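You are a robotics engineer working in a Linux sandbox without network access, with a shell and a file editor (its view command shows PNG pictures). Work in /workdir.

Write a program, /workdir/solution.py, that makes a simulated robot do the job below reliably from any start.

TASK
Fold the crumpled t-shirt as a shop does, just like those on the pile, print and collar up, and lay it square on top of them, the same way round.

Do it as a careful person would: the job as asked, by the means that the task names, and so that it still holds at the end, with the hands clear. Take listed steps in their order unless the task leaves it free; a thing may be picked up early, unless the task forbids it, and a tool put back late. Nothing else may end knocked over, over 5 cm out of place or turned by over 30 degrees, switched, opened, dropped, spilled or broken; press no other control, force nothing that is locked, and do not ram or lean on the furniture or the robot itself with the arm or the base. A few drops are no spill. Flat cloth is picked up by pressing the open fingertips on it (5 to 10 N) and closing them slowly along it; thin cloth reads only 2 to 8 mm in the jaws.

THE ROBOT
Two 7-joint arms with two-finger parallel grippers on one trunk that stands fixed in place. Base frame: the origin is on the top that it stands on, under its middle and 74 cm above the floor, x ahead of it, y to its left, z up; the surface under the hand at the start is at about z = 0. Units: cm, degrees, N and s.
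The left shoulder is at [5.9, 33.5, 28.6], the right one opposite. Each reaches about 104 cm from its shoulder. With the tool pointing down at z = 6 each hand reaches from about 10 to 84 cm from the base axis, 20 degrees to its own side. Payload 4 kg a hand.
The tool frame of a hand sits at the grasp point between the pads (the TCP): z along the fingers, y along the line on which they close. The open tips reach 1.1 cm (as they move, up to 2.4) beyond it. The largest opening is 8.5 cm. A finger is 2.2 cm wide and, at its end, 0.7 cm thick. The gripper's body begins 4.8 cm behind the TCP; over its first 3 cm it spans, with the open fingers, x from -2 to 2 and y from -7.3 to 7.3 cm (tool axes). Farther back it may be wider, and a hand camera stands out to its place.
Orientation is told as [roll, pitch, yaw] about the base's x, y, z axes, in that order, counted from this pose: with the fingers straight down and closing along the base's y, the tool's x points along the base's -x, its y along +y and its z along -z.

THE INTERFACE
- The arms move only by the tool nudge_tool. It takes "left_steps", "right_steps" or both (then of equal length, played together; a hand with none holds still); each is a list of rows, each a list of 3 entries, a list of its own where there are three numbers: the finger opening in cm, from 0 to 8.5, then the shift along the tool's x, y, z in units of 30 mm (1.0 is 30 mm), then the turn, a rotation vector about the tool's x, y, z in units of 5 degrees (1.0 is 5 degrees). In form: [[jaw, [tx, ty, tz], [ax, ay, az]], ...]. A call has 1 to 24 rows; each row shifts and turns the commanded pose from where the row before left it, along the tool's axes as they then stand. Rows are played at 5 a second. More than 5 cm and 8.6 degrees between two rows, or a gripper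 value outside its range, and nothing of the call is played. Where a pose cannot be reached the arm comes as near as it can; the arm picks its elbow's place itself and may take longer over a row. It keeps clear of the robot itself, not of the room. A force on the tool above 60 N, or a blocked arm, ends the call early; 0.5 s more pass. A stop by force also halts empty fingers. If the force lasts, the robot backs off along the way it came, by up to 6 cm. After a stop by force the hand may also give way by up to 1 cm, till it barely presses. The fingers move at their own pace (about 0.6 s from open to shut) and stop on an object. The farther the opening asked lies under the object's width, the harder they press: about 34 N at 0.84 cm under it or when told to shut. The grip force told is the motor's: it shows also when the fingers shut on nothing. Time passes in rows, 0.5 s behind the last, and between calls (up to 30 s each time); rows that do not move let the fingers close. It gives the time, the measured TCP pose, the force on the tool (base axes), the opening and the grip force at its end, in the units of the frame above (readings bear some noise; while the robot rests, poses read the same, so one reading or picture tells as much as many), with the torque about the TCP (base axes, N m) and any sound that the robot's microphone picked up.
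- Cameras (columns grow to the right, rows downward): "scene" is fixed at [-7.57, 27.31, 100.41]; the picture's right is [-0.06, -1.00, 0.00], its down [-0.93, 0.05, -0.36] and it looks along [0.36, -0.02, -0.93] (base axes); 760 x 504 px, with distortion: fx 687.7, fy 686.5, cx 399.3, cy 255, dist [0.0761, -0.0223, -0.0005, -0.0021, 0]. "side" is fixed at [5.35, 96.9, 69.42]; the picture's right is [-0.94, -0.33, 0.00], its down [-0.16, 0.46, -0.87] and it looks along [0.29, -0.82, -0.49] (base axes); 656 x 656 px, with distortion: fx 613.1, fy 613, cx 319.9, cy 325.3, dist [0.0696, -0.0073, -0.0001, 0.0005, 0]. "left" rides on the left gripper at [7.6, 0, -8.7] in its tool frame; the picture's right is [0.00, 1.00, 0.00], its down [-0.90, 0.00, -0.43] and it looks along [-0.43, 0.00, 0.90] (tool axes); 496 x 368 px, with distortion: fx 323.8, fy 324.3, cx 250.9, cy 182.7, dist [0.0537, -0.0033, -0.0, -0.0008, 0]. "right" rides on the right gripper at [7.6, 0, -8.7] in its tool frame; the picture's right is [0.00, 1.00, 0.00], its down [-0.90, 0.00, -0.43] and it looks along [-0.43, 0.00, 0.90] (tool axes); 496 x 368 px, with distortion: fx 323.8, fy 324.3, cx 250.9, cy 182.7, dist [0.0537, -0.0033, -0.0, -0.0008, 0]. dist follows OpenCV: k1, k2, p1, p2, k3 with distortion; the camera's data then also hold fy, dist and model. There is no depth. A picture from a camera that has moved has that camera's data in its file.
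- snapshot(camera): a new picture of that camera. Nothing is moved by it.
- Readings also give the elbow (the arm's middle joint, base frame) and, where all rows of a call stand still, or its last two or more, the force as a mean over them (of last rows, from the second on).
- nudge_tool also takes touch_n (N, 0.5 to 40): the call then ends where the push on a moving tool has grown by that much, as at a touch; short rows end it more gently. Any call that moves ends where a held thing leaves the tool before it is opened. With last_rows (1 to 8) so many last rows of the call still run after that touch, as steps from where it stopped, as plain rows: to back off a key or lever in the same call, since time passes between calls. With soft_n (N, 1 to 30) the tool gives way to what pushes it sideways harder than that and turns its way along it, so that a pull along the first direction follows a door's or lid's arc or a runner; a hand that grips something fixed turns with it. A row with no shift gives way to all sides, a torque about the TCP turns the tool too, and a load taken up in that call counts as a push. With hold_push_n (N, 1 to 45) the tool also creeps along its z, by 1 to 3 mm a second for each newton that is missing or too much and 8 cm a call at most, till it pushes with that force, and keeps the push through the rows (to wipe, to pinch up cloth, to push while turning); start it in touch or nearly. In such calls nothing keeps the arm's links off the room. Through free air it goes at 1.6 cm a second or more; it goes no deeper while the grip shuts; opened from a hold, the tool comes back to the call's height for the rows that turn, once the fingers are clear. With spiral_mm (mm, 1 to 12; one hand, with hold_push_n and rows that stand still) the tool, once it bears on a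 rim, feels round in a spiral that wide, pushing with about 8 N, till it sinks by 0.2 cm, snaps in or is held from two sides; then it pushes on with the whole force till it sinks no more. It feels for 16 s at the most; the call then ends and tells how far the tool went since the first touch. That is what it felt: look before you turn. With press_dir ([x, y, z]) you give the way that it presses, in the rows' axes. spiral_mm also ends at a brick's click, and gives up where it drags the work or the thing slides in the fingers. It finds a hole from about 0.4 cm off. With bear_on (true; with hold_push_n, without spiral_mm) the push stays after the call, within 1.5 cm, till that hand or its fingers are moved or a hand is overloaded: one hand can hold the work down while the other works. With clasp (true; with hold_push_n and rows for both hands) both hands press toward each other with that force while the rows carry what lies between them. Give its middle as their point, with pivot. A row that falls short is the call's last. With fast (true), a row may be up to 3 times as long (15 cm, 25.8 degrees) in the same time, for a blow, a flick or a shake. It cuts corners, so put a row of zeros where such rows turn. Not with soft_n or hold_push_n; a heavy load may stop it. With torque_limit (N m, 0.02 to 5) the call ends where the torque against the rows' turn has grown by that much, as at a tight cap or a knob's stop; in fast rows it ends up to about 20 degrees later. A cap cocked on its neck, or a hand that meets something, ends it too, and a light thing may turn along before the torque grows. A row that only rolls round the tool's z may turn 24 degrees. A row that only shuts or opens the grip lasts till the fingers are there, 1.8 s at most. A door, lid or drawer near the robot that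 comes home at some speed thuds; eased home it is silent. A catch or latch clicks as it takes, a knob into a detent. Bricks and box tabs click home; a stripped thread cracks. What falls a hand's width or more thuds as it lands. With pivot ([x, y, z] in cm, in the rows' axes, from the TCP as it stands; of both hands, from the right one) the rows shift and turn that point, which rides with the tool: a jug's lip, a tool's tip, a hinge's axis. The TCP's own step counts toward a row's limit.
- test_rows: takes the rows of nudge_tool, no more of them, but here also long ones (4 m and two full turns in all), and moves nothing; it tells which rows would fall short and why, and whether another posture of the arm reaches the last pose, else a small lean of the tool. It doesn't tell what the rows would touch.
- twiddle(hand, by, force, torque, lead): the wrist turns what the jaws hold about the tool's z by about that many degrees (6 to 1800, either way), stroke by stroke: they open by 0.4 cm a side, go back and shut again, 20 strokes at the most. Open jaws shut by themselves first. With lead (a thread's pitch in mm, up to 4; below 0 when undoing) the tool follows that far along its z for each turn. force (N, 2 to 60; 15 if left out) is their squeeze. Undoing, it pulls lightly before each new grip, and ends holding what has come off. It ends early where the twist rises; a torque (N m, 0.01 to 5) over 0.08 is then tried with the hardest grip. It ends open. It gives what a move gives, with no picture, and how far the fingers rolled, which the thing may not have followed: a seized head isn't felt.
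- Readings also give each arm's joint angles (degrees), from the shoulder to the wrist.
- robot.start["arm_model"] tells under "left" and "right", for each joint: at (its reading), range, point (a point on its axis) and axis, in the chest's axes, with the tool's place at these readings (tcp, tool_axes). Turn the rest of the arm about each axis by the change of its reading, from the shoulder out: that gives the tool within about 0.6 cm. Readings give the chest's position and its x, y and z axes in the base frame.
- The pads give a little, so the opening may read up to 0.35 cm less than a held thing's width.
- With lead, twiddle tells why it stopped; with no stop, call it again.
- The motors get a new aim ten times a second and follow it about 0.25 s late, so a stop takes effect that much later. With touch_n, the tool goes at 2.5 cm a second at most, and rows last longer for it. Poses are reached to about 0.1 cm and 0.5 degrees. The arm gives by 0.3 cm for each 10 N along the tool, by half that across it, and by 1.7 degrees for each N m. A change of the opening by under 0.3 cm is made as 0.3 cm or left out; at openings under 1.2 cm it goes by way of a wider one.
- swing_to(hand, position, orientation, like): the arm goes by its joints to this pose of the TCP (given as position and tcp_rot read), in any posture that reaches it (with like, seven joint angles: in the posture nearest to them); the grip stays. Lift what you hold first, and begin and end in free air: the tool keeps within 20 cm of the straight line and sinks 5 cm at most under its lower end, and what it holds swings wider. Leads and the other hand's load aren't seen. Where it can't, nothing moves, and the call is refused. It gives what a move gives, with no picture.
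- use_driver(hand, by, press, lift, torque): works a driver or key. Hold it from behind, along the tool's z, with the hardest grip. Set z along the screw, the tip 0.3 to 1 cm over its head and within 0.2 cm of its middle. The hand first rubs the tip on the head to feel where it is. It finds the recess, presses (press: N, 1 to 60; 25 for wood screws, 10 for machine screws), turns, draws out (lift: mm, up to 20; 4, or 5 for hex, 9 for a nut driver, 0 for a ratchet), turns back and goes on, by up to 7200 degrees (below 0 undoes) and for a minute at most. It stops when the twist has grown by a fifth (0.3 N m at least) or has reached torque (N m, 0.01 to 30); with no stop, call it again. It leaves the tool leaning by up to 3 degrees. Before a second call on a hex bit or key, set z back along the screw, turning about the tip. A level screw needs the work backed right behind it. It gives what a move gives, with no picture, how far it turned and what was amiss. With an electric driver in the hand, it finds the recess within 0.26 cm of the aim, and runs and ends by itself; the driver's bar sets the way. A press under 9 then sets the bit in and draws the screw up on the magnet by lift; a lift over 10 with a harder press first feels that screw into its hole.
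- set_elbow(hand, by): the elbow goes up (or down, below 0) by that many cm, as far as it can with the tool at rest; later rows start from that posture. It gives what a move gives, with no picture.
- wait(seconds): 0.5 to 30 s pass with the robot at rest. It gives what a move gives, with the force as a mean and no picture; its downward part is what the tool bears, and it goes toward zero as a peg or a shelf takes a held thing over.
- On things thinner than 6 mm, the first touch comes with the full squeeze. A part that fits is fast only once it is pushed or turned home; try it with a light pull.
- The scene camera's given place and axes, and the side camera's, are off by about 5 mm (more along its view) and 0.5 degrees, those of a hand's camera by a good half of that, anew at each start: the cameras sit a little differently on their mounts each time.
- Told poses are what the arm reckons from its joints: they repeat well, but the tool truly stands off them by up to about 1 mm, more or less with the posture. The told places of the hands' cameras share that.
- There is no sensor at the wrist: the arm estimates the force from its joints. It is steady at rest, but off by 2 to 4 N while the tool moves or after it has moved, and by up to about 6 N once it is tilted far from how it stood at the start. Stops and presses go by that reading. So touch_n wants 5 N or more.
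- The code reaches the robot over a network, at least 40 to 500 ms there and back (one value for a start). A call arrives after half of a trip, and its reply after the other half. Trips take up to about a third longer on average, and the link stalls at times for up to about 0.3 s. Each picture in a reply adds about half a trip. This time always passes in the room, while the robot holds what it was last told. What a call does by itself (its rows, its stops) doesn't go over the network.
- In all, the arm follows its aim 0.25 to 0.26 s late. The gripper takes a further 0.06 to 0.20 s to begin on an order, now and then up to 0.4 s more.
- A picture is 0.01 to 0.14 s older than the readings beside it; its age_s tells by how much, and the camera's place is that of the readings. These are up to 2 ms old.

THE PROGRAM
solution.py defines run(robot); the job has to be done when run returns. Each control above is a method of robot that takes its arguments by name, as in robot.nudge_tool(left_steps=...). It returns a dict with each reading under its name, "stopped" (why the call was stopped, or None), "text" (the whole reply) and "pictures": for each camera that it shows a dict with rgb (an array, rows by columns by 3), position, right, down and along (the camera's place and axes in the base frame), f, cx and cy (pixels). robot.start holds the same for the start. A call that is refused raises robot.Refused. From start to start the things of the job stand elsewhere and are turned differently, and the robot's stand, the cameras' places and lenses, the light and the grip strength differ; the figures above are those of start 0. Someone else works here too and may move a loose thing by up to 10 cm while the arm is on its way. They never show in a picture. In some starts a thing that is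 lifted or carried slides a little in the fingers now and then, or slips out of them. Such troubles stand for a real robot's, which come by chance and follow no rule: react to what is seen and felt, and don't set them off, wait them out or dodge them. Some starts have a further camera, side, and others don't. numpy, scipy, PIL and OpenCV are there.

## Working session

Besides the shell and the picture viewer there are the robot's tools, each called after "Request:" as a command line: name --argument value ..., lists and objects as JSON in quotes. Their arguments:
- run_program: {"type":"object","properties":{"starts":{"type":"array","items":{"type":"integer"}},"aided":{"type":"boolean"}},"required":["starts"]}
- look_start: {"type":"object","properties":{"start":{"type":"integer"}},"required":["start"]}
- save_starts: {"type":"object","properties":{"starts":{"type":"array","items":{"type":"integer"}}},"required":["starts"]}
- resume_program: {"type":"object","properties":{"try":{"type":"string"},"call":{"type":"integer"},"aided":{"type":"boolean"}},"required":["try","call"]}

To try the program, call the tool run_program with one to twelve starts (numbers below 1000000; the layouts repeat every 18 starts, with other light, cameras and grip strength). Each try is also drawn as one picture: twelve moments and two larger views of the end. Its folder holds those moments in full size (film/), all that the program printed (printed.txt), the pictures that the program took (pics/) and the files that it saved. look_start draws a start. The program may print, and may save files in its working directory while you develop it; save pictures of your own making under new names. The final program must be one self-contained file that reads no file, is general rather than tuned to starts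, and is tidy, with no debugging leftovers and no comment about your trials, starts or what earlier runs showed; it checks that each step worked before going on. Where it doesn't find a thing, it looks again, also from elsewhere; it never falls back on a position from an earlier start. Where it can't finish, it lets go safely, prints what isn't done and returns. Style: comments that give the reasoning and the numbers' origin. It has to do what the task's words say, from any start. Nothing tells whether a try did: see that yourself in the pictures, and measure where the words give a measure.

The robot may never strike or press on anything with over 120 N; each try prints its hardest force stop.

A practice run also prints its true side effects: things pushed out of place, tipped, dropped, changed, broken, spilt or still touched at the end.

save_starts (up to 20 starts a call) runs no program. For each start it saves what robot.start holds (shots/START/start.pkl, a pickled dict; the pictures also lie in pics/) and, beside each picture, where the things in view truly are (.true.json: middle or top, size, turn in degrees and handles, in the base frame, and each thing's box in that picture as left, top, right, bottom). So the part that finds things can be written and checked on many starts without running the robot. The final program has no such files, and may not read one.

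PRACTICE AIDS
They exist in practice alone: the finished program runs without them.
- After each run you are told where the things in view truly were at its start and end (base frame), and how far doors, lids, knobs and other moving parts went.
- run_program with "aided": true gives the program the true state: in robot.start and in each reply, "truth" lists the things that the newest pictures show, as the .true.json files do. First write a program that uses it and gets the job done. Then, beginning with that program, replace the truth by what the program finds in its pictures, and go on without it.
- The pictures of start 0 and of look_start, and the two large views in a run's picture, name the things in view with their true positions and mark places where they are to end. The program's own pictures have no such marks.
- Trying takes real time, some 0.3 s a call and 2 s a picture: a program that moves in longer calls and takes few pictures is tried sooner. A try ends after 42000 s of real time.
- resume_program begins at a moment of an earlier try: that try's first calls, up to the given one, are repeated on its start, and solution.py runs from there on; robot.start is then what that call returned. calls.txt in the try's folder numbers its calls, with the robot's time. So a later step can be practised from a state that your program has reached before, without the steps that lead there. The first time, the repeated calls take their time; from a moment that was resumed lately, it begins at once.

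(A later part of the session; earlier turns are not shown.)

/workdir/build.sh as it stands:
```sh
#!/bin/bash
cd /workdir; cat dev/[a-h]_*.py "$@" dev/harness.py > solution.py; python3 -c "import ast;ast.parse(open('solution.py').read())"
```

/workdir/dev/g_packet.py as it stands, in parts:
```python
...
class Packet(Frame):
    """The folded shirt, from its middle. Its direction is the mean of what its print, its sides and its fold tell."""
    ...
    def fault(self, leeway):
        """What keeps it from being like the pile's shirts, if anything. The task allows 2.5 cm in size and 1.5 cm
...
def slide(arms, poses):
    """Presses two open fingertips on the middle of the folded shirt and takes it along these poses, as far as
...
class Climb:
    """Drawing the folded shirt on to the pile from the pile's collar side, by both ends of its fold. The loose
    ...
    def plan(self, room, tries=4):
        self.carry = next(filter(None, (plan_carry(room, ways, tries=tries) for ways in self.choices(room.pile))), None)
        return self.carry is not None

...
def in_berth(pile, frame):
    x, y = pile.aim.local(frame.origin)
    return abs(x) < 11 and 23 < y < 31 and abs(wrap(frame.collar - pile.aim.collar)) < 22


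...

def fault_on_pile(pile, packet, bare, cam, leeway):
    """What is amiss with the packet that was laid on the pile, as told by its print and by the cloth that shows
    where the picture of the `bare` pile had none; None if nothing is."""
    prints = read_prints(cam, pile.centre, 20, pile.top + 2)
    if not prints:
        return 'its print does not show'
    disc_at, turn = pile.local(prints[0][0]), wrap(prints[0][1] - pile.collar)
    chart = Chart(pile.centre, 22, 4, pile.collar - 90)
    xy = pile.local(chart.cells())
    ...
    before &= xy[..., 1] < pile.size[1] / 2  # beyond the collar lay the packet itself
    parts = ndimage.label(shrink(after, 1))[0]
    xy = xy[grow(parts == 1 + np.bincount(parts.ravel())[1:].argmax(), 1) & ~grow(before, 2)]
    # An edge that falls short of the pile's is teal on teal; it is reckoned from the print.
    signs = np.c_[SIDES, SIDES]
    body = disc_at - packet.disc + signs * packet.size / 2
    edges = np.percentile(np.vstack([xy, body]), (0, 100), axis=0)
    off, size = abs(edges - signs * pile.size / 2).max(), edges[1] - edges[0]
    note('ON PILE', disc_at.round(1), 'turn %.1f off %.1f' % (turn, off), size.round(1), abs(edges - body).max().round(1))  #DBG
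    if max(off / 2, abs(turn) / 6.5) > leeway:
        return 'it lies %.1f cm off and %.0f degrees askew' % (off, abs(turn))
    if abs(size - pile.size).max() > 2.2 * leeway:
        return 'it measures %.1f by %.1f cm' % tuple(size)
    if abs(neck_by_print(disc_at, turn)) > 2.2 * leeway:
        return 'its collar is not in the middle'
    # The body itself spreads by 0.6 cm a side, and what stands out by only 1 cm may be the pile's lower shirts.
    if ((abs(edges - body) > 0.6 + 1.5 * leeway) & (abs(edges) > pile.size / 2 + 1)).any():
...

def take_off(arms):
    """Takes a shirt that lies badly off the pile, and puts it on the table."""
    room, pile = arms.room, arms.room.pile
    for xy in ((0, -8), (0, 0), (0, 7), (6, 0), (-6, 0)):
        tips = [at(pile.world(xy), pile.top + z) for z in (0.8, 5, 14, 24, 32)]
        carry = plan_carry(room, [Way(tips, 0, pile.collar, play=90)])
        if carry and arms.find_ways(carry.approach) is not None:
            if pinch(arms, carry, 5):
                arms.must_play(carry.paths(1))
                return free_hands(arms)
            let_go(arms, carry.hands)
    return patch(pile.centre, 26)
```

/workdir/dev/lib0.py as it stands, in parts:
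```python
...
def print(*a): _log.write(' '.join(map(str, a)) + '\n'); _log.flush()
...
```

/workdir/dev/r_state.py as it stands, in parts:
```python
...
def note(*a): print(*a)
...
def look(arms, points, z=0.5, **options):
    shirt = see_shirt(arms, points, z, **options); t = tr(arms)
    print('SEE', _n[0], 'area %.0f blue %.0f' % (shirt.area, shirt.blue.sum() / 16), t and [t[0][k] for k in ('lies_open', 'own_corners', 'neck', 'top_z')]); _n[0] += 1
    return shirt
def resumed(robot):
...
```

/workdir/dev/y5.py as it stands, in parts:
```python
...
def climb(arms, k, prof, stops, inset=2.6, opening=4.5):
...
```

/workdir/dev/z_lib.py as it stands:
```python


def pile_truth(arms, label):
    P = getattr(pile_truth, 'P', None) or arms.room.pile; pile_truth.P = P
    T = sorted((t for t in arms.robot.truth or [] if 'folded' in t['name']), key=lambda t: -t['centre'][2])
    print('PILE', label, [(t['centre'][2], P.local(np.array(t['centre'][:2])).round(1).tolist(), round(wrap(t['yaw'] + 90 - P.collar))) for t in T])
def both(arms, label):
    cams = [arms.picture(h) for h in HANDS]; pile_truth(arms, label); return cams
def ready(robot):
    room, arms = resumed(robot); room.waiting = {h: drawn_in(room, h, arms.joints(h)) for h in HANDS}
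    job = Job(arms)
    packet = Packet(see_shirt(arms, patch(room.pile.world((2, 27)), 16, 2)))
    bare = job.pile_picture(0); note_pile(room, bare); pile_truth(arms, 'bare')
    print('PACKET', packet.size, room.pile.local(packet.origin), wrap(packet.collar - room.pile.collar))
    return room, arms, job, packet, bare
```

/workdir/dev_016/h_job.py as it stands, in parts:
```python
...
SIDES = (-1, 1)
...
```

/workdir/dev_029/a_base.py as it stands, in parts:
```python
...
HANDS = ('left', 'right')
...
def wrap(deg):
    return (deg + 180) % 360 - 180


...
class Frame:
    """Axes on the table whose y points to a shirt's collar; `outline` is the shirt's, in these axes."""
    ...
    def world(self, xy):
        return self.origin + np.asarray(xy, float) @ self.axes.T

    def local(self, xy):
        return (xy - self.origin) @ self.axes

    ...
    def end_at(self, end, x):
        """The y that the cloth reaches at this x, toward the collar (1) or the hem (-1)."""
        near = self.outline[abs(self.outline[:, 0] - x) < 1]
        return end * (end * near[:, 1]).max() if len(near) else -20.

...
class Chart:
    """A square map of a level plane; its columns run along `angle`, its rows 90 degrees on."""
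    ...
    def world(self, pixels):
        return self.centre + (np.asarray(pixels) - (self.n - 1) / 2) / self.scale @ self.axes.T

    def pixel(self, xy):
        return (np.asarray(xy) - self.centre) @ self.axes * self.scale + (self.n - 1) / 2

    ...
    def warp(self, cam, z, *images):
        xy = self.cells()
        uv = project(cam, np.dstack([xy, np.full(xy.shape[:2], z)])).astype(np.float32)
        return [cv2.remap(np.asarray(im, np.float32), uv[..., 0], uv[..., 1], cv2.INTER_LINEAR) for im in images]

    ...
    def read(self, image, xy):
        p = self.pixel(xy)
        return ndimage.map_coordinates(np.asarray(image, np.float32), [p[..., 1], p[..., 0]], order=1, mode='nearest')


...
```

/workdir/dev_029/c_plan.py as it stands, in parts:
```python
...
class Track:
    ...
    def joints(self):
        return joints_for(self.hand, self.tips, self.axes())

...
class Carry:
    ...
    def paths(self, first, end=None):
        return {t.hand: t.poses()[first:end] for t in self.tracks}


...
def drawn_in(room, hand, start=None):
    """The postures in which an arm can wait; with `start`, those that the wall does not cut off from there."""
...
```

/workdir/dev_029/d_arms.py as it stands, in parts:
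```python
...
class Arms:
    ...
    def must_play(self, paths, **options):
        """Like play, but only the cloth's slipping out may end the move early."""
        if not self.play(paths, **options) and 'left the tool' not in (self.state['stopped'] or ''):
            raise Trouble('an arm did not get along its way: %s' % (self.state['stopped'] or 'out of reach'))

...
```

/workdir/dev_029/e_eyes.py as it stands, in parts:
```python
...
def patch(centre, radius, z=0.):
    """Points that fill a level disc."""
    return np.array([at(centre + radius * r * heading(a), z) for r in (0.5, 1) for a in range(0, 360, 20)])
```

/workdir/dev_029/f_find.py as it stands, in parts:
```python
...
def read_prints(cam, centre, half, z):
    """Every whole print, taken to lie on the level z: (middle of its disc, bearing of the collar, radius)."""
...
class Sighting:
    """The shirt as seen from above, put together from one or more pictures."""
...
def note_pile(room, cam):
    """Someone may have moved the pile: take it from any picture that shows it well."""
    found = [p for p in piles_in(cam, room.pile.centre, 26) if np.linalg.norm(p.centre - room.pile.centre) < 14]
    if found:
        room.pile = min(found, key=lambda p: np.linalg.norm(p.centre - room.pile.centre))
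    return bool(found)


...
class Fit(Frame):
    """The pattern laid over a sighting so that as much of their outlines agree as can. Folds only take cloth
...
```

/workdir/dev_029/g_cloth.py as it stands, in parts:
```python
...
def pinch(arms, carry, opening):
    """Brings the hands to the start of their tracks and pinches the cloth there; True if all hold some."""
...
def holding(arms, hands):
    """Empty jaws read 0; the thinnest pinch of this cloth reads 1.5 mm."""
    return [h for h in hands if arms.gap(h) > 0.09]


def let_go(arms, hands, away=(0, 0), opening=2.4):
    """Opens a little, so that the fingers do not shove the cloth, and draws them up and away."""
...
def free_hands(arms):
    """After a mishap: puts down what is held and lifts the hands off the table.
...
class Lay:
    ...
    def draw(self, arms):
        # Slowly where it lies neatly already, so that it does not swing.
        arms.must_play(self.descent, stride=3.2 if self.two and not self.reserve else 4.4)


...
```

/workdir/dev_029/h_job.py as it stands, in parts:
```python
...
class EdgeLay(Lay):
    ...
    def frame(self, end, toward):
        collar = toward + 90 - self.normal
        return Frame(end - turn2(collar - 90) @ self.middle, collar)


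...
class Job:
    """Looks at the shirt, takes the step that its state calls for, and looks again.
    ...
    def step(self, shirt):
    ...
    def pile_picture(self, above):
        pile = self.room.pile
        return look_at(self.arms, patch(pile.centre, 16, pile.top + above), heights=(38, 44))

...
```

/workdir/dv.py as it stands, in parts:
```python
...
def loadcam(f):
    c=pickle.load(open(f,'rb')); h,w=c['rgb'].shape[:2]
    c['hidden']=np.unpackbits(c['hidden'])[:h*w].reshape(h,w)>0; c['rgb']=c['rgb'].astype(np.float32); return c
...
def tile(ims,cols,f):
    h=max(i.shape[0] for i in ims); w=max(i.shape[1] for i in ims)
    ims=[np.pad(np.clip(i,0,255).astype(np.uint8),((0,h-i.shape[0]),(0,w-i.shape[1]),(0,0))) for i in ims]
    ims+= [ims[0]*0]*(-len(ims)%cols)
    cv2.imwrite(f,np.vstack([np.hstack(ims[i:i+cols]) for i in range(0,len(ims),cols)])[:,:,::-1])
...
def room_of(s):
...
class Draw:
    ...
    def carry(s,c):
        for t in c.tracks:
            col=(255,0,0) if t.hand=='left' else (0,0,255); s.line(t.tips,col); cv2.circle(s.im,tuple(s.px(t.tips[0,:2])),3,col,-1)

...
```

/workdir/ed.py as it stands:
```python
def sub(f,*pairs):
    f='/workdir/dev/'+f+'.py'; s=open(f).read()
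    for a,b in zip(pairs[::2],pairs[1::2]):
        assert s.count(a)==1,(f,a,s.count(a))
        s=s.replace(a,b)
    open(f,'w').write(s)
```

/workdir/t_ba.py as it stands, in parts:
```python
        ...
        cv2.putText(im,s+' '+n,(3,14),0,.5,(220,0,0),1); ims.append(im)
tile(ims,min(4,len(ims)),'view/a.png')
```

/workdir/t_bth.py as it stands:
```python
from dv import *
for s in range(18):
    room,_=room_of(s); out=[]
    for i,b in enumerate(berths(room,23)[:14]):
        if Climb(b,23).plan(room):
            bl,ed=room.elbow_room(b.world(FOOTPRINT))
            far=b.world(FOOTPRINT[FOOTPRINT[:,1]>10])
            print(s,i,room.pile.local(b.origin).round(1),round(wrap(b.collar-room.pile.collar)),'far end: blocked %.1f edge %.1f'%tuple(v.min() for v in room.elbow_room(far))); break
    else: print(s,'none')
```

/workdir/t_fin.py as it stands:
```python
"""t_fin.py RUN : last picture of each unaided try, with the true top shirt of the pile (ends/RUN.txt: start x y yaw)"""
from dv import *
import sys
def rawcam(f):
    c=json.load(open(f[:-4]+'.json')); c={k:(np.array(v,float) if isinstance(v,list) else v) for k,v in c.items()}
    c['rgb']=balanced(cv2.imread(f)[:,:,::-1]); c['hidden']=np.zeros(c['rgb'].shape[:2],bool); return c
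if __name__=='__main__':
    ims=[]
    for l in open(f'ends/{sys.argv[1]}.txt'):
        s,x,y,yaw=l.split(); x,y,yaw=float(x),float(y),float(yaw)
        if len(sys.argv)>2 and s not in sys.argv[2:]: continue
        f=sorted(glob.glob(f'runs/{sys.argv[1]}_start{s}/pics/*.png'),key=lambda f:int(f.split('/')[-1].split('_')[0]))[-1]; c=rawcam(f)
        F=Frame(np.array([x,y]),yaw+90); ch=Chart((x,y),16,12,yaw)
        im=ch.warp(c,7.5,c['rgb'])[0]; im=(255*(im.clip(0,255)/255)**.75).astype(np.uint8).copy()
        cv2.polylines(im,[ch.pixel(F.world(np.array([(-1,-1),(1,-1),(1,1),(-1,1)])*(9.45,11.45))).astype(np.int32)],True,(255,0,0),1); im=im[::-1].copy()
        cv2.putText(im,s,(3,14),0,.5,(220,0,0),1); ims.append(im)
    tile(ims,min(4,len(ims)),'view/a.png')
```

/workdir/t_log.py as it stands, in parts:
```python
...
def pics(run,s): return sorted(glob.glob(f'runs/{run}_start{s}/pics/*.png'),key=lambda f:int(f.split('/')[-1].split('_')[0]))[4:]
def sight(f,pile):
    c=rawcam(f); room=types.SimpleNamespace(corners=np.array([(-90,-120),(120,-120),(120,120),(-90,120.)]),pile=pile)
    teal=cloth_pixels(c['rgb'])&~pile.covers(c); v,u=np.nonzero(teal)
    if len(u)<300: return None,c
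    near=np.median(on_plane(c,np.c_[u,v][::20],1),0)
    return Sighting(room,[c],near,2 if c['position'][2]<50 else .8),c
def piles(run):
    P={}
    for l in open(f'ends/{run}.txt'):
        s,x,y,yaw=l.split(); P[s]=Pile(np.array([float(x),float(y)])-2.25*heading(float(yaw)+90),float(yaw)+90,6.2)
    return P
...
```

```bash
cd /workdir; cut -c1-200 runs/032_start127/log.txt | grep -v "snapshot\|truth" | tail -32
```

```text
   #10 nudge_tool {'left_steps': 7, 'right_steps': 7, 'hold_push_n': 7} t=698.9 real=123 
        left [52.42, -36.41, 3.34] [1.0, -33.0, -87.2] F [1.4, 2.4, 7.1] gap 0.68 38.0 q [49, 73, -2, 40, -25, 43, -127]
        right [53.02, -50.35, 3.07] [-0.5, 0.3, 93.5] F [0.0, 0.6, 6.9] gap 0.8 6.4 q [-20, 45, 0, 95, 0, 39, -66]
   #11 nudge_tool {'right_steps': 2} t=701.3 real=157 
        right [53.01, -50.37, 3.23] [-0.5, 0.2, 93.5] F [-0.7, 2.2, 2.6] gap 0.55 26.0 q [-20, 45, 0, 95, 0, 39, -66]
held True
   #12 nudge_tool {'left_steps': 8, 'right_steps': 8} t=703.9 real=197 
        left [48.25, -35.67, 12.98] [12.5, -24.4, -101.0] F [0.0, 1.4, -4.5] gap 0.68 36.8 q [57, 61, 6, 45, -17, 49, -129]
        right [49.92, -50.28, 13.77] [0.5, -0.1, 94.7] F [-1.0, 0.0, 0.8] gap 0.55 26.0 q [-21, 33, 1, 95, 0, 53, -64]
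   #13 nudge_tool {'left_steps': 20, 'right_steps': 20} t=708.8 real=280 
        left [31.71, -37.8, 20.18] [15.2, -13.8, -111.8] F [0.1, 0.9, -4.0] gap 0.65 36.5 q [75, 53, 12, 46, -8, 61, -137]
        right [34.45, -52.07, 20.29] [-0.1, -0.2, 100.1] F [-2.2, 1.6, -0.3] gap 0.55 25.8 q [-33, 12, 2, 114, -1, 54, -45]
PILE apex [(5.2, [0.3, 0.3], 0), (3.1, [0.2, -0.1], 1), (1.0, [0.8, 0.5], -2)]
   #16 nudge_tool {'left_steps': 14, 'right_steps': 14} t=713.8 real=400 
        left [25.21, -38.89, 10.74] [16.0, -12.7, -116.5] F [0.3, 1.5, -1.5] gap 0.65 36.5 q [82, 56, 12, 57, -8, 48, -138]
        right [27.48, -53.09, 10.71] [-9.0, 1.5, 100.0] F [-0.4, 1.1, 0.4] gap 0.55 25.7 q [-50, 16, 1, 136, -19, 23, -12]
PILE down [(5.2, [0.3, 0.3], 0), (3.1, [0.2, -0.1], 1), (1.0, [0.8, 0.5], -2)]
   #19 nudge_tool {'left_steps': 1, 'right_steps': 1} t=717.0 real=470 
        left [25.24, -38.92, 10.71] [16.0, -12.0, -116.9] F [-1.0, 1.4, -2.6] gap 3.0 0.1 q [82, 57, 12, 56, -7, 48, -138]
        right [27.5, -53.1, 10.73] [-9.0, 1.5, 100.0] F [0.2, 0.8, -0.4] gap 3.05 0.1 q [-50, 16, 1, 136, -19, 23, -12]
   #20 nudge_tool {'left_steps': 2, 'right_steps': 2} t=718.4 real=489 
        left [23.14, -38.67, 16.62] [15.9, -12.2, -117.0] F [-1.1, 2.2, -4.1] gap 3.0 0.1 q [84, 52, 13, 54, -7, 55, -139]
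        right [25.43, -53.46, 16.8] [-9.0, 1.6, 99.9] F [-0.5, 1.6, -0.1] gap 3.05 0.0 q [-51, 5, 4, 132, -13, 38, -15]
   #21 swing_to {'hand': 'left', 'like': [20.0, -20.0, 0.0, 122.0, 0.0, 78.0, 0.0]} t=726.9 real=494 
        left [21.3, 27.42, 30.69] [0.0, 0.0, 160.2] F [1.3, 1.7, -3.1] gap 3.0 0.1 q [20, -20, 0, 122, 0, 78, 0]
   #22 swing_to {'hand': 'right', 'like': [-15.0, -19.0, 0.0, 105.0, 5.0, 77.0, -16.0]} t=730.0 real=496 
        right [31.12, -42.15, 40.91] [0.0, 17.6, 150.0] F [-1.3, 0.2, 1.4] gap 3.05 0.1 q [-15, -19, 0, 105, 5, 77, -15]
   #23 nudge_tool {'right_steps': 1} t=731.7 real=497 
        right [31.14, -42.16, 40.89] [-0.1, 17.6, 150.0] F [-1.4, 0.2, 1.3] gap 8.53 0.1 q [-15, -19, 0, 105, 5, 77, -15]
ON PILE [ 0.3 -1.1] turn -1.0 off 2.2 [21.  23.5] 1.7
FAULT it lies 2.2 cm off and 1 degrees askew
PILE end [(5.2, [0.3, 0.3], 0), (3.1, [0.2, -0.1], 1), (1.0, [0.8, 0.5], -2)]
```

```bash
cd /workdir; cat > t_res.py <<'E'
"""t_res.py TRY... : last picture of aided tries in the true top shirt's frame"""
from dv import *
import sys
ims=[]
for r in sys.argv[1:]:
    c=loadcam(sorted(glob.glob(f'runs/{r}*/cam*.pkl'))[-1])
    t=max([t for t in c['truth'] if 'folded' in t['name']],key=lambda t:t['centre'][2]); x,y,yaw=*t['centre'][:2],t['yaw']
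    F=Frame(np.array([x,y]),yaw+90); ch=Chart((x,y),16,12,yaw)
    im=ch.warp(c,7.5,c['rgb'])[0]; im=(255*(im.clip(0,255)/255)**.75).astype(np.uint8).copy()
    cv2.polylines(im,[ch.pixel(F.world(np.array([(-1,-1),(1,-1),(1,1),(-1,1)])*(9.45,11.45))).astype(np.int32)],True,(255,0,0),1); im=im[::-1].copy()
    cv2.putText(im,r,(3,14),0,.5,(220,0,0),1); ims.append(im)
tile(ims,min(4,len(ims)),'view/a.png')
E
python3 t_res.py 030 031 032
```

```text
(no output)
```

View /workdir/view/a.png

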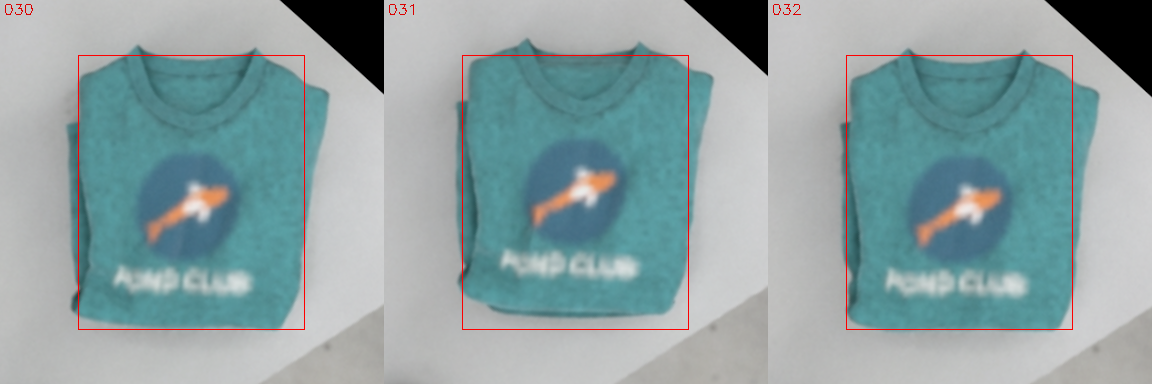

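```bash
cd /workdir; cat > t_lag.py <<'E'
from t_log import *
run=sys.argv[1]
for s,pile0 in piles(run).items():
    if s=='122': continue
    room,_=room_of(int(s)%18); pile=room.pile; print('==',s)
    for f in pics(run,s):
        shirt,c=sight(f,pile); name=f.split('/')[-1][:-4]
        P=read_prints(c,pile.centre,8,8.2)
        if P and c['position'][2]<56 and (shirt is None or shirt.area<200): print(name,'     ONPILE',pile.local(P[0][0]).round(1),'turn %.1f'%wrap(P[0][1]-pile.collar)); continue
        if shirt is None or not shirt.area or not shirt.print or shirt.area>620 or len(shirt.cut_off)>=24: continue
        if Fit(shirt).end_at(-1,0)<-29: continue
        p=Packet(shirt); print(name,pile.local(p.origin).round(1),round(wrap(p.collar-pile.collar)),p.size.round(1),'jut %.1f fill %.2f neck %.1f skew %.1f'%(p.jutting,p.filled,p.neck,p.skew),p.fault(1))
E
OMP_NUM_THREADS=1 python3 t_lag.py 029
```

```text
== 120
132_right [-33.5  10.9] -101 [18.1 23. ] jut 0.7 fill 0.96 neck -0.8 skew 0.3 None
135_left [-34.3  10.9] -100 [18.1 22.4] jut 0.6 fill 0.95 neck -0.9 skew -0.2 None
146_right [-0.6 25. ] -10 [17.8 23.4] jut 0.5 fill 0.95 neck -0.9 skew -0.7 None
== 121
121_left [-25.4  31. ] 92 [17.7 22.9] jut 1.2 fill 0.93 neck 0.2 skew 3.6 None
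124_right [-24.6  30.9] 92 [17.4 21.7] jut 1.3 fill 0.94 neck 0.1 skew 3.7 None
134_right [ 3.  26.1] -6 [17.4 22.5] jut 1.3 fill 0.94 neck 0.6 skew 3.4 None
149_right      ONPILE [ 0.9 -0.7] turn -3.0
== 123
132_right [-53.9   7.8] -87 [19.7 22.7] jut 0.6 fill 0.93 neck 0.9 skew -1.2 it measures 19.7 by 22.7 cm
190_left [-63.    4.4] -56 [19.5 22.3] jut 0.4 fill 0.93 neck -0.3 skew -0.4 it measures 19.5 by 22.3 cm
194_right [-62.9   3.6] -56 [19.2 21.6] jut 0.5 fill 0.94 neck 0.1 skew 1.9 None
285_right [-54.5   3.6] -83 [18.3 23. ] jut 0.9 fill 0.94 neck -0.2 skew 1.0 None
296_right [-3.3 23.7] -46 [17.9 22.7] jut 0.9 fill 0.87 neck -0.2 skew -2.6 it is not square
304_right [-1.  27.4] -17 [18.1 23.2] jut 0.9 fill 0.93 neck -0.6 skew -0.7 None
313_right [-4.  27.7] -3 [18.1 23.2] jut 1.0 fill 0.93 neck -0.4 skew 1.0 None
315_right [-6.7 26.4] 11 [12.5 23.4] jut 6.0 fill 0.90 neck 5.2 skew -15.5 it measures 12.5 by 23.4 cm
327_right      ONPILE [ 0.1 -1.5] turn -5.0
== 124
272_right [-18.7  27.5] -34 [19.3 22.9] jut 0.3 fill 0.94 neck 0.4 skew 2.3 None
280_left [ 0.5 26.1] -12 [19.3 23.9] jut 1.0 fill 0.92 neck -0.1 skew -1.8 None
294_right      ONPILE [1.5 0.7] turn -3.0
318_left [-3.2 22.1] -63 [17.5 24.1] jut 11.1 fill 1.19 neck -2.9 skew 10.0 it is not square
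636_right [-14.4  29.1] -30 [18.1 22.8] jut 0.6 fill 0.94 neck -0.1 skew 4.3 None
645_left [-0.7 26.1] -6 [18.3 23.2] jut 0.7 fill 0.94 neck -0.2 skew 5.4 None
658_right      ONPILE [0.1 0.4] turn -6.0
== 125
143_right [-27.6  21.4] -142 [19.4 22.4] jut 0.6 fill 0.94 neck 0.7 skew 3.7 None
152_right [ 2.9 25.8] -19 [18.5 22.9] jut 0.3 fill 0.94 neck 0.1 skew 3.2 None
167_left      ONPILE [ 0.4 -1.2] turn -2.0
== 126
135_right [-33.4   9.5] -70 [17.5 23.1] jut 0.6 fill 0.96 neck 0.7 skew 0.2 None
145_right [-0.  26.6] 0 [17.1 23.9] jut 0.7 fill 0.96 neck 0.5 skew 1.2 None
163_right      ONPILE [ 1.2 -1.1] turn -8.0
443_right [-35.2   1.3] -84 [19.7 24.1] jut 1.5 fill 0.95 neck 0.3 skew 3.3 it measures 19.7 by 24.1 cm
527_right [-34.7   2.3] -82 [17.7 22.8] jut 1.0 fill 0.95 neck -0.9 skew -1.5 None
537_right [ 0.4 26.3] -12 [17.5 23.5] jut 1.2 fill 0.93 neck -0.4 skew -1.6 None
558_right      ONPILE [-0.9 -1. ] turn -8.0
== 127
125_right [-29.8  16.2] -47 [19.  22.7] jut 1.0 fill 0.94 neck 0.6 skew 1.0 None
136_right [ 2.8 26.1] -3 [19.  23.1] jut 1.1 fill 0.94 neck 0.6 skew 3.3 None
177_right [-36.2  13.6] -27 [24.3 30.1] jut 5.1 fill 0.79 neck -16.6 skew 40.7 it measures 24.3 by 30.1 cm
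242_left [-35.1  12.1] 141 [18.8 23.2] jut 0.5 fill 0.95 neck -0.6 skew -0.2 None
252_right [ 3.5 26.5] -8 [18.2 23.1] jut 0.5 fill 0.96 neck -0.8 skew -1.2 None
== 128
126_left [-69.4   8.2] -148 [18.3 22.3] jut 0.6 fill 0.95 neck 0.1 skew -0.1 None
138_right [ 2.8 24.9] -19 [18.5 22.6] jut 0.6 fill 0.94 neck -0.4 skew 0.4 None
181_right [-15.7  28. ] -18 [15.  21.5] jut 12.4 fill 1.63 neck -0.8 skew 11.5 it measures 15.0 by 21.5 cm
291_left [-54.2  24.2] 111 [17.5 22.7] jut 0.9 fill 0.94 neck 0.4 skew 3.3 None
301_right [ 2.6 25.8] -17 [17.3 22.4] jut 0.5 fill 0.95 neck 0.8 skew 2.4 None
== 129
109_left [-25.7  15.2] 134 [17.7 22.8] jut 0.6 fill 0.96 neck 0.1 skew 0.3 None
119_left [ 0.4 27.2] 1 [17.6 23.2] jut 0.7 fill 0.96 neck 0.3 skew 0.8 None
122_right      ONPILE [-0.3 -2.1] turn 9.0
134_right      ONPILE [-0.5 -0.9] turn 7.0
== 130
459_right [-65.6   2.4] 119 [16.8 22.6] jut 0.4 fill 0.94 neck -0.1 skew 1.3 None
469_right [-1.  27.1] -1 [16.6 22.5] jut 0.4 fill 0.95 neck 0.1 skew -2.7 it measures 16.6 by 22.5 cm
480_right [-0.4 28. ] 1 [17.2 23.1] jut 0.7 fill 0.95 neck 0.3 skew 1.5 None
494_right      ONPILE [-0.2 -1.2] turn -7.0
== 131
145_right [-40.1   8. ] 82 [17.7 22.1] jut 0.6 fill 0.96 neck -1.1 skew 1.1 None
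150_left [-39.4   7.5] 83 [17.8 21.7] jut 0.5 fill 0.95 neck -1.1 skew -0.1 None
161_right [ 5.1 26.4] 0 [17.3 22.3] jut 0.6 fill 0.96 neck -0.9 skew 2.2 None
178_right      ONPILE [ 0.2 -1. ] turn -10.0
```

```bash
cd /workdir; cat ed.py; python3 - <<'E'
from ed import sub
sub('g_packet','''def in_berth(pile, frame):
    x, y = pile.aim.local(frame.origin)
    return abs(x) < 11 and 23 < y < 31 and abs(wrap(frame.collar - pile.aim.collar)) < 22
''','''def in_berth(pile, packet, slides):
    """Whether it lies straight at the pile's collar side, with room for the jaws between them. A slide may leave
    it askew; after several, it is taken as it lies, since the wall may be in its way."""
    (x, y), slides = pile.aim.local(packet.origin), min(slides, 4)
    gap = pile.local(packet.world([(s * 6.6, Climb.INSET - packet.size[1] / 2) for s in SIDES]))[:, 1].min() - pile.size[1] / 2
    return abs(x) < 11 and y < 31 and gap > 5 - 0.4 * slides and abs(wrap(packet.collar - pile.aim.collar)) < 2 + 4 * slides
''','''    def release(self, arms):
        let_go(arms, self.carry.hands, -1.8''','''    def draw(self, arms):
        """At 5 cm a second once the cloth meets the pile: drawn briskly, it takes the top shirt along."""
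        for first, end, stride in ((1, 4, 2), (4, 7, 1), (7, None, 1)):
            arms.must_play(self.carry.paths(first, end), stride=stride)
            if holding(arms, self.carry.hands) != self.carry.hands:
                return False
        return True

    def release(self, arms):
        let_go(arms, self.carry.hands, -1.8''')
sub('h_job','''        bare = self.pile_picture(0) if in_berth(room.pile, packet) else None
''','''        slides = self.steps[-4:].count('slide')
        bare = self.pile_picture(0) if in_berth(room.pile, packet, slides) else None
''','''            if bare and in_berth(room.pile, packet) and climb''','''            if bare and in_berth(room.pile, packet, slides) and climb''',
'''                    return patch(slide(''','''                    self.steps.append('slide')
                    return patch(slide(''',
'''        arms.must_play(carry.paths(1), stride=3)
        if holding(arms, carry.hands) != carry.hands:
            return free_hands(arms)
''','''        if not climb.draw(arms):
            return free_hands(arms)
''')
sub('g_packet','''    (x, y), slides = pile.aim.local(packet.origin), min(slides, 4)
''','''    x, y = pile.aim.local(packet.origin)
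''')
E
cat > dev/z3.py <<'E'


def run(robot):
    room, arms = resumed(robot); room.waiting = {h: drawn_in(room, h, arms.joints(h)) for h in HANDS}
    job = Job(arms); job.rounds_left = 5; job.leeway = lambda: 1
    expected = patch(room.pile.world((2, 27)), 16, 2)
    for _ in range(4):
        expected = job.step(job.look(expected)); pile_truth(arms, 'step')
        if expected is None: break
E
./build.sh dev/r_state.py dev/z_lib.py dev/z3.py; grep -n "self.steps" dev/h_job.py
```

```text
def sub(f,*pairs):
    f='/workdir/dev/'+f+'.py'; s=open(f).read()
    for a,b in zip(pairs[::2],pairs[1::2]):
        assert s.count(a)==1,(f,a,s.count(a))
        s=s.replace(a,b)
    open(f,'w').write(s)
164:        self.steps, self.ends, self.used = [None], None, collections.Counter()
196:                self.steps.append('mishap')
238:        self.steps.append(kind if held else 'slip')
244:        shirt, kind, ends = fit.shirt, self.steps[-1], self.ends
258:        expected = self.best_of(options) if {None, 'tip', 'tuck'} & set(self.steps[-self.PATIENCE:]) else None
310:        if self.steps[-2:] == ['fold', 'fold']:  # what hanging by the side has not opened twice, it will not
321:        self.steps.append('tuck')
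329:        slides = self.steps[-4:].count('slide')
341:                    self.steps.append('slide')
```

Request:
resume_program --try "029_start127" --call 205 --aided true

```text
start 127: the program ran to its end; ended at 737 s after 28 calls; force stops 0; side effects: none; picture: runs/033_start127/film.png
truly, at the start (base frame, cm): teal t-shirt middle [24.6, -16.5, 2.6], its own corners (two of the hem, then the upper outer ends) [[26.2, -15.4, 0.1], [19.6, -14.8, 0.1], [15.3, -14.5, 0.5], [34.5, -15.4, 0.1]], the middle of its top edge [15.2, -9.8, 0.1], 24% lying open; folded teal t-shirt middle [35.6, -44.8, 5.2], turned -79.0 degrees; folded teal t-shirt middle [35.1, -44.7, 3.1], turned -77.0 degrees; folded teal t-shirt middle [35.8, -45.2, 1.0], turned -80.0 degrees
truly, at the end (base frame, cm): teal t-shirt middle [34.9, -44.8, 7.5], its own corners (two of the hem, then the upper outer ends) [[40.8, -40.6, 6.7], [44.1, -48.6, 7.2], [40.6, -42.7, 6.7], [40.4, -40.0, 7.2]], the middle of its top edge [47.2, -43.0, 6.3], 32% lying open; folded teal t-shirt middle [35.5, -44.8, 5.2], turned -79.0 degrees; folded teal t-shirt middle [35.1, -44.7, 3.1], turned -77.0 degrees; folded teal t-shirt middle [35.8, -45.2, 1.0], turned -80.0 degrees
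```

```bash
cd /workdir; cut -c1-200 runs/033_start127/log.txt | grep -v "snapshot\|truth\|^   " | tail -32; python3 t_res.py 032 033
```

```text
PACKET [18.2 23.1] jut 0.5 fill 0.95 [-0.5 -1. ] neck -0.7 skew -1.1 None [18.1, 18.1, 18.4, 18.5, 17.6] [ 3.5 26.6] -8
SLIDE right 2 [ 0.  0. 33.] 2 [[62.0, -43.0, 3.0]]
PILE step [(5.2, [0.0, 0.0], 0), (3.1, [-0.2, -0.5], 2), (1.0, [0.4, 0.1], -1)]
PACKET [18.3 23.2] jut 0.6 fill 0.95 [-0.7 -1. ] neck -0.6 skew -0.3 None [18.3, 18.1, 18.4, 18.7, 17.6] [ 2.  27.1] -4
CLIMB ['left', 'right'] strain 5.4 slack 1.2 [[[-4.0, 32.0], [-9.0, 27.0]], [[-0.0, 0.0], [-9.0, 0.0]]]
ON PILE [ 0.2 -0.7] turn -3.0 off 2.2 [20.8 23.9] 1.6
FAULT it lies 2.2 cm off and 3 degrees askew
Not done: the shirt is on the pile, but it lies 2.2 cm off and 3 degrees askew.
PILE step [(5.2, [-0.0, -0.1], 0), (3.1, [-0.2, -0.5], 2), (1.0, [0.4, 0.1], -1)]
```

View /workdir/view/a.png

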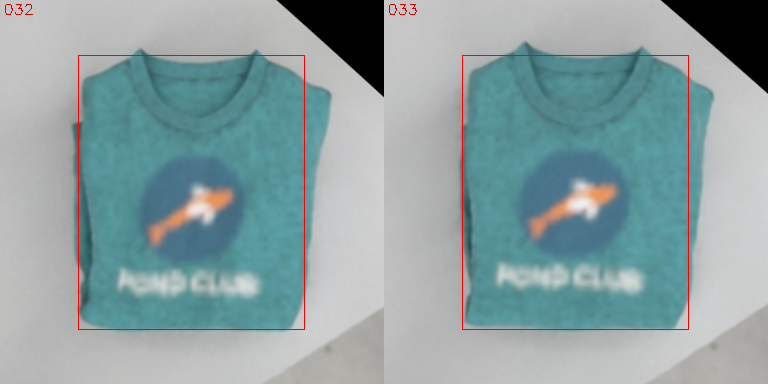

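```bash
cd /workdir; cat > dev/z2.py <<'E'


def run(robot):
    room, arms, job, packet, bare = ready(robot)
    Climb.LIFT = [(0, .8), (-.3, 3), (0, 6), (1, 8.5)]
    Climb.OVER = [(10, 4), (4, 5.5), (-2, 6.5), (-5.5, 6)]
    Climb.DOWN = [(4, 5), (3.2, 3.8), (2.7, 2.9)]
    climb = Climb(packet, packet.size[1]); climb.plan(room, tries=8); carry = climb.carry
    print('CLIMB', carry.hands, [t.leans.round().tolist() for t in carry.tracks])
    print('held', pinch(arms, carry, climb.opening))
    arms.must_play(carry.paths(1, 4), stride=2); both(arms, 'lifted')
    arms.must_play(carry.paths(4, 7), stride=1); both(arms, 'apex')
    arms.must_play(carry.paths(7), stride=1); both(arms, 'down')
    climb.release(arms)
    print('FAULT', fault_on_pile(room.pile, packet, bare, job.pile_picture(2), 1)); pile_truth(arms, 'end')
E
./build.sh dev/r_state.py dev/z_lib.py dev/z2.py
```

```text
(no output)
```

Request:
resume_program --try "029_start127" --call 205 --aided true

```text
start 127: the program ran to its end; ended at 730 s after 26 calls; force stops 0; side effects: none; picture: runs/034_start127/film.png
truly, at the start (base frame, cm): teal t-shirt middle [24.6, -16.5, 2.6], its own corners (two of the hem, then the upper outer ends) [[26.2, -15.4, 0.1], [19.6, -14.8, 0.1], [15.3, -14.5, 0.5], [34.5, -15.4, 0.1]], the middle of its top edge [15.2, -9.8, 0.1], 24% lying open; folded teal t-shirt middle [35.6, -44.8, 5.2], turned -79.0 degrees; folded teal t-shirt middle [35.1, -44.7, 3.1], turned -77.0 degrees; folded teal t-shirt middle [35.8, -45.2, 1.0], turned -80.0 degrees
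truly, at the end (base frame, cm): teal t-shirt middle [34.3, -44.6, 7.5], its own corners (two of the hem, then the upper outer ends) [[40.4, -40.6, 6.6], [43.4, -48.0, 7.1], [39.2, -42.3, 7.4], [39.4, -39.3, 7.7]], the middle of its top edge [44.9, -43.1, 4.3], 29% lying open; folded teal t-shirt middle [31.6, -45.7, 5.2], turned -75.0 degrees; folded teal t-shirt middle [35.1, -44.7, 3.1], turned -77.0 degrees; folded teal t-shirt middle [35.8, -45.2, 1.0], turned -80.0 degrees
```

```bash
cd /workdir; cut -c1-200 runs/034_start127/log.txt | grep -v "snapshot\|truth\|^   " | tail -32; python3 t_res.py 032 034
```

```text
PILE bare [(5.2, [0.4, 0.4], 0), (3.1, [0.2, -0.1], 2), (1.0, [0.8, 0.5], -1)]
PACKET [18.20478082 23.10773469] [ 3.86992559 26.96505717] -7.856414431273151
CLIMB ['left', 'right'] [[[-2.0, 32.0], [-9.0, 27.0], [-9.0, 27.0], [-9.0, 27.0], [-9.0, 18.0], [-9.0, 18.0], [-9.0, 18.0], [-9.0, 18.0], [-9.0, 18.0], [-9.0, 18.0], [-9.0, 18.0]], [[-0.0, 0.0], [0.0,
held True
PILE lifted [(5.2, [0.4, 0.4], 0), (3.1, [0.2, -0.1], 2), (1.0, [0.8, 0.5], -1)]
PILE apex [(5.2, [0.4, -3.2], 3), (3.1, [0.2, -0.1], 2), (1.0, [0.8, 0.5], -1)]
PILE down [(5.2, [0.5, -3.7], 4), (3.1, [0.2, -0.1], 2), (1.0, [0.8, 0.5], -1)]
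ON PILE [ 0.3 -1.4] turn 2.0 off 2.7 [20.5 25.3] 2.2
FAULT it lies 2.7 cm off and 2 degrees askew
PILE end [(5.2, [0.5, -3.7], 4), (3.1, [0.2, -0.1], 2), (1.0, [0.8, 0.5], -1)]
```

View /workdir/view/a.png

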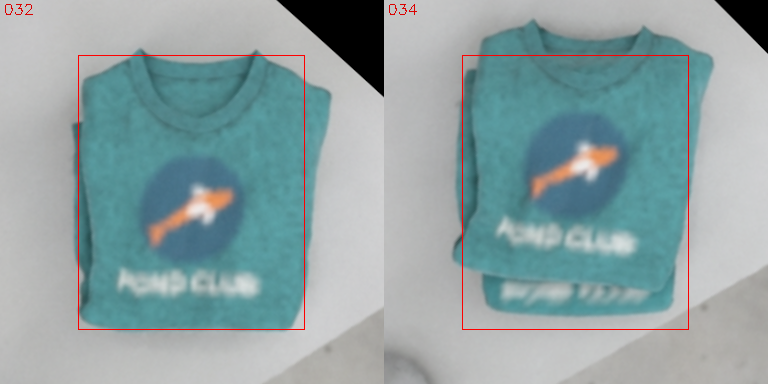

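```bash
cd /workdir; cat > dev/z2.py <<'E'


def run(robot):
    room, arms, job, packet, bare = ready(robot)
    Climb.LIFT = [(0, .8), (-.5, 4), (-.5, 8), (1, 13)]
    Climb.OVER = [(10, 11), (4.5, 13.3), (-1.5, 13.8), (-5.5, 10)]
    Climb.DOWN = [(4, 5.8), (3.1, 3.8), (2.7, 3.1)]
    climb = Climb(packet, packet.size[1]); climb.plan(room, tries=8); carry = climb.carry
    print('CLIMB', carry.hands, [t.leans.round().tolist() for t in carry.tracks])
    print('held', pinch(arms, carry, climb.opening))
    arms.must_play(carry.paths(1), stride=3)
    climb.release(arms)
    print('FAULT', fault_on_pile(room.pile, packet, bare, job.pile_picture(2), 1)); pile_truth(arms, 'end')
E
./build.sh dev/r_state.py dev/z_lib.py dev/z2.py
```

```text
(no output)
```

Request:
resume_program --try "029_start127" --call 205 --aided true

```text
start 127: the program ran to its end; ended at 723 s after 18 calls; force stops 0; side effects: none; picture: runs/035_start127/film.png
truly, at the start (base frame, cm): teal t-shirt middle [24.6, -16.5, 2.6], its own corners (two of the hem, then the upper outer ends) [[26.2, -15.4, 0.1], [19.6, -14.8, 0.1], [15.3, -14.5, 0.5], [34.5, -15.4, 0.1]], the middle of its top edge [15.2, -9.8, 0.1], 24% lying open; folded teal t-shirt middle [35.6, -44.8, 5.2], turned -79.0 degrees; folded teal t-shirt middle [35.1, -44.7, 3.1], turned -77.0 degrees; folded teal t-shirt middle [35.8, -45.2, 1.0], turned -80.0 degrees
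truly, at the end (base frame, cm): teal t-shirt middle [34.3, -44.3, 7.4], its own corners (two of the hem, then the upper outer ends) [[40.3, -39.4, 6.7], [43.6, -48.5, 7.1], [40.0, -42.6, 7.0], [39.8, -39.0, 7.1]], the middle of its top edge [46.4, -42.9, 6.4], 31% lying open; folded teal t-shirt middle [35.6, -44.8, 5.2], turned -79.0 degrees; folded teal t-shirt middle [35.1, -44.7, 3.1], turned -77.0 degrees; folded teal t-shirt middle [35.8, -45.2, 1.0], turned -80.0 degrees
```

```bash
cd /workdir; cut -c1-200 runs/035_start127/log.txt | grep -v "snapshot\|truth\|^   " | tail -32; python3 t_res.py 032 035
```

```text
PILE bare [(5.2, [0.4, 0.4], 0), (3.1, [0.2, -0.1], 2), (1.0, [0.8, 0.5], -1)]
PACKET [18.20478082 23.10773469] [ 3.87847764 26.98148001] -7.856414431273151
CLIMB ['left', 'right'] [[[-2.0, 32.0], [-9.0, 27.0], [-9.0, 27.0], [-9.0, 27.0], [-9.0, 18.0], [-9.0, 18.0], [-9.0, 18.0], [-9.0, 18.0], [-9.0, 18.0], [-9.0, 18.0], [-9.0, 18.0]], [[-0.0, 0.0], [0.0,
held True
ON PILE [ 0.1 -1.4] turn -2.0 off 1.9 [21.  23.8] 1.7
FAULT None
PILE end [(5.2, [0.4, 0.4], 0), (3.1, [0.2, -0.1], 2), (1.0, [0.8, 0.5], -1)]
```

View /workdir/view/a.png

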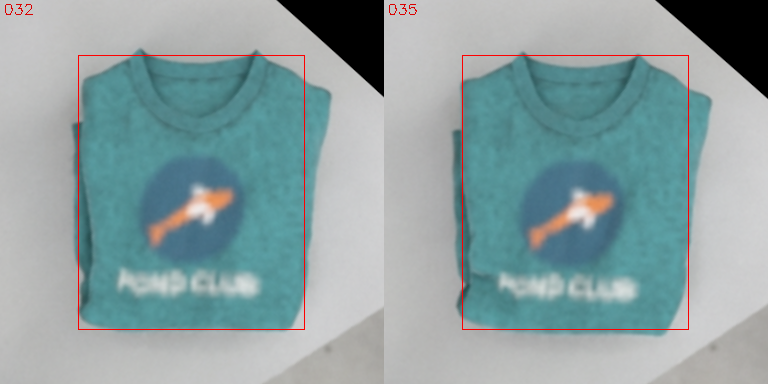

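```bash
cd /workdir; python3 - <<'E'
from ed import sub
sub('g_packet','(-.5, 8), (1, 12)]','(-.5, 8), (1, 13)]','OVER = [(10, 9), (4, 11), (-2, 12.5), (-5.5, 9.5)]','OVER = [(10, 11), (4.5, 13.3), (-1.5, 13.8), (-5.5, 10)]',
'DOWN = [(4, 5.8), (3.2, 3.8), (2.9, 3.1)]','DOWN = [(4, 5.8), (3.1, 3.8), (2.8, 3)]')
E
cat > t_drag.py <<'E'
from t_log import *
import inspect
src=open('dev/g_packet.py').read(); src=src[src.index('def fault_on_pile'):src.index('def take_off')]
exec(src.replace("    note('ON PILE',","    print('   fold side %.1f'%(body[0,1]-edges[0,1]),'edges',edges.round(1).tolist(),"))
def one(name,room,shirt_cam,bare,after):
    note_pile(room,bare); sh=Sighting(room,[shirt_cam],room.pile.world((0,27)),2); p=Packet(sh); print(name,end=''); print('      ->',fault_on_pile(room.pile,p,bare,after,1))
for s,a,b,c in ((120,146,148,161),(121,134,0,149),(123,313,315,327),(124,280,283,294),(124,645,647,658),(125,152,0,167),(126,145,0,163),(126,537,0,558),(127,136,138,152),(127,252,254,267),(128,138,140,156),(128,301,303,315),(129,119,122,134),(130,480,0,494),(131,161,0,178)):
    fs=pics('029',s); N=[int(f.split('/')[-1].split('_')[0]) for f in fs]; room,_=room_of(s%18); room.pile=piles('029')[str(s)]
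    one(f'{s}/{a}',room,rawcam(fs[N.index(a)]),rawcam(fs[N.index(c)-1]),rawcam(fs[N.index(c)]))
for r in ('030','031','032','034','035'):
    C=[loadcam(f) for f in sorted(glob.glob(f'runs/{r}*/cam*.pkl'))]; one(r,room_of(1)[0],C[0],C[1],C[-1])
E
OMP_NUM_THREADS=1 python3 t_drag.py & OMP_NUM_THREADS=1 python3 t_bth.py > /tmp/bth.txt; wait; cat /tmp/bth.txt
```

```text
120/146   fold side 0.2 edges [[-10.4, -12.6], [9.9, 12.1]] [ 0.5 -1.2] turn -5.0 off 1.2 [20.3 24.8] 2.0
      -> None
121/134   fold side 0.4 edges [[-10.1, -11.4], [9.4, 11.6]] [ 1.2 -0.6] turn -1.0 off 0.7 [19.5 23. ] 1.8
      -> None
123/313   fold side 0.0 edges [[-10.1, -12.1], [9.9, 11.6]] [ 0.2 -1.7] turn 1.0 off 0.7 [20.  23.7] 1.4
      -> None
124/280   fold side 0.1 edges [[-10.1, -10.9], [11.4, 13.2]] [1.6 0.3] turn -4.0 off 1.9 [21.5 24. ] 1.3
      -> it measures 21.5 by 24.0 cm
124/645   fold side 0.3 edges [[-10.6, -10.9], [10.1, 12.7]] [-0.1 -0.6] turn -2.0 off 1.2 [20.8 23.5] 1.6
      -> None
125/152   fold side 0.0 edges [[-9.9, -11.0], [10.6, 12.1]] [ 0.7 -0.8] turn -1.0 off 1.2 [20.5 23.1] 1.3
      -> None
126/145   fold side 0.2 edges [[-7.9, -12.1], [11.6, 12.9]] [ 1.8 -0.7] turn -5.0 off 2.2 [19.5 25. ] 2.1
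      -> it lies 2.2 cm off and 5 degrees askew
126/537   fold side 0.0 edges [[-10.1, -11.8], [9.9, 12.1]] [-0.3 -0.7] turn -3.0 off 0.7 [20.  23.9] 1.6
      -> None
127/136   fold side 0.0 edges [[-10.6, -11.6], [11.9, 12.4]] [ 0.4 -1. ] turn -3.0 off 2.4 [22.5 23.9] 2.2
      -> it lies 2.4 cm off and 3 degrees askew
127/252   fold side 1.6 edges [[-9.9, -13.4], [10.9, 11.3]] [-0.  -1.3] turn -1.0 off 1.9 [20.8 24.6] 1.6
      -> None
128/138   fold side 1.2 edges [[-11.1, -13.6], [9.7, 10.1]] [-0.2 -2.4] turn -2.0 off 2.2 [20.8 23.7] 2.4
      -> it lies 2.2 cm off and 2 degrees askew
128/301   fold side 1.5 edges [[-8.9, -13.4], [9.6, 10.5]] [ 0.6 -1.8] turn 2.0 off 1.9 [18.5 23.9] 1.5
      -> None
129/119   fold side 0.0 edges [[-9.4, -11.3], [9.6, 12.4]] [-0.1 -1. ] turn 3.0 off 0.9 [19.  23.7] 0.9
      -> None
130/480   fold side 0.0 edges [[-9.9, -12.4], [9.4, 11.4]] [-0.2 -1. ] turn -1.0 off 1.0 [19.3 23.8] 1.4
      -> None
131/161   fold side 0.0 edges [[-8.4, -11.3], [10.9, 11.6]] [ 0.3 -0.7] turn -6.0 off 1.4 [19.3 22.9] 1.5
      -> None
030   fold side 0.0 edges [[-9.9, -11.6], [11.6, 12.1]] [ 0. -1.] turn -2.0 off 2.2 [21.5 23.7] 2.0
      -> it lies 2.2 cm off and 2 degrees askew
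031   fold side 0.0 edges [[-9.6, -11.9], [11.4, 11.2]] [ 0.2 -1.4] turn -2.0 off 1.9 [21.  23.1] 1.6
      -> None
032   fold side 0.0 edges [[-9.4, -11.7], [11.6, 11.9]] [ 0.3 -1.1] turn 0.0 off 2.2 [21.  23.5] 1.7
      -> it lies 2.2 cm off and 0 degrees askew
034   fold side 2.2 edges [[-9.6, -14.1], [10.9, 11.1]] [ 0.3 -1.4] turn 2.0 off 2.7 [20.5 25.2] 2.2
      -> it lies 2.7 cm off and 2 degrees askew
035   fold side 0.0 edges [[-9.6, -11.9], [11.4, 11.9]] [ 0.1 -1.4] turn -2.0 off 1.9 [21.  23.8] 1.7
      -> None
0 0 [ 1.3 27. ] -2 far end: blocked 2.9 edge -1.1
1 0 [ 1.3 27. ] -2 far end: blocked 17.7 edge 8.9
2 0 [ 1.3 27. ] -2 far end: blocked 11.7 edge 7.7
3 0 [ 1.3 27. ] -2 far end: blocked 1.9 edge -2.1
4 0 [ 1.3 27. ] -2 far end: blocked 4.3 edge 0.3
5 0 [ 7.3 26.8] -2 far end: blocked 0.4 edge -3.6
6 0 [-1.7 27.1] -2 far end: blocked 1.6 edge -2.4
7 0 [ 1.3 27. ] -2 far end: blocked 3.3 edge -0.7
8 0 [-1.7 27.1] -2 far end: blocked 1.1 edge -2.9
9 0 [-1.7 27.1] -2 far end: blocked 2.0 edge -2.0
10 0 [ 1.3 27. ] -2 far end: blocked 13.1 edge 9.1
11 0 [ 1.3 27. ] -2 far end: blocked 1.8 edge -2.2
12 0 [ 1.3 27. ] -2 far end: blocked 1.8 edge -2.2
13 0 [ 1.3 27. ] -2 far end: blocked 11.3 edge 7.3
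14 none
15 6 [-1.6 28. ] 6 far end: blocked 12.6 edge 8.6
16 0 [ 1.3 27. ] -2 far end: blocked 2.9 edge -1.1
17 0 [ 1.3 27. ] -2 far end: blocked 2.4 edge -1.6
```

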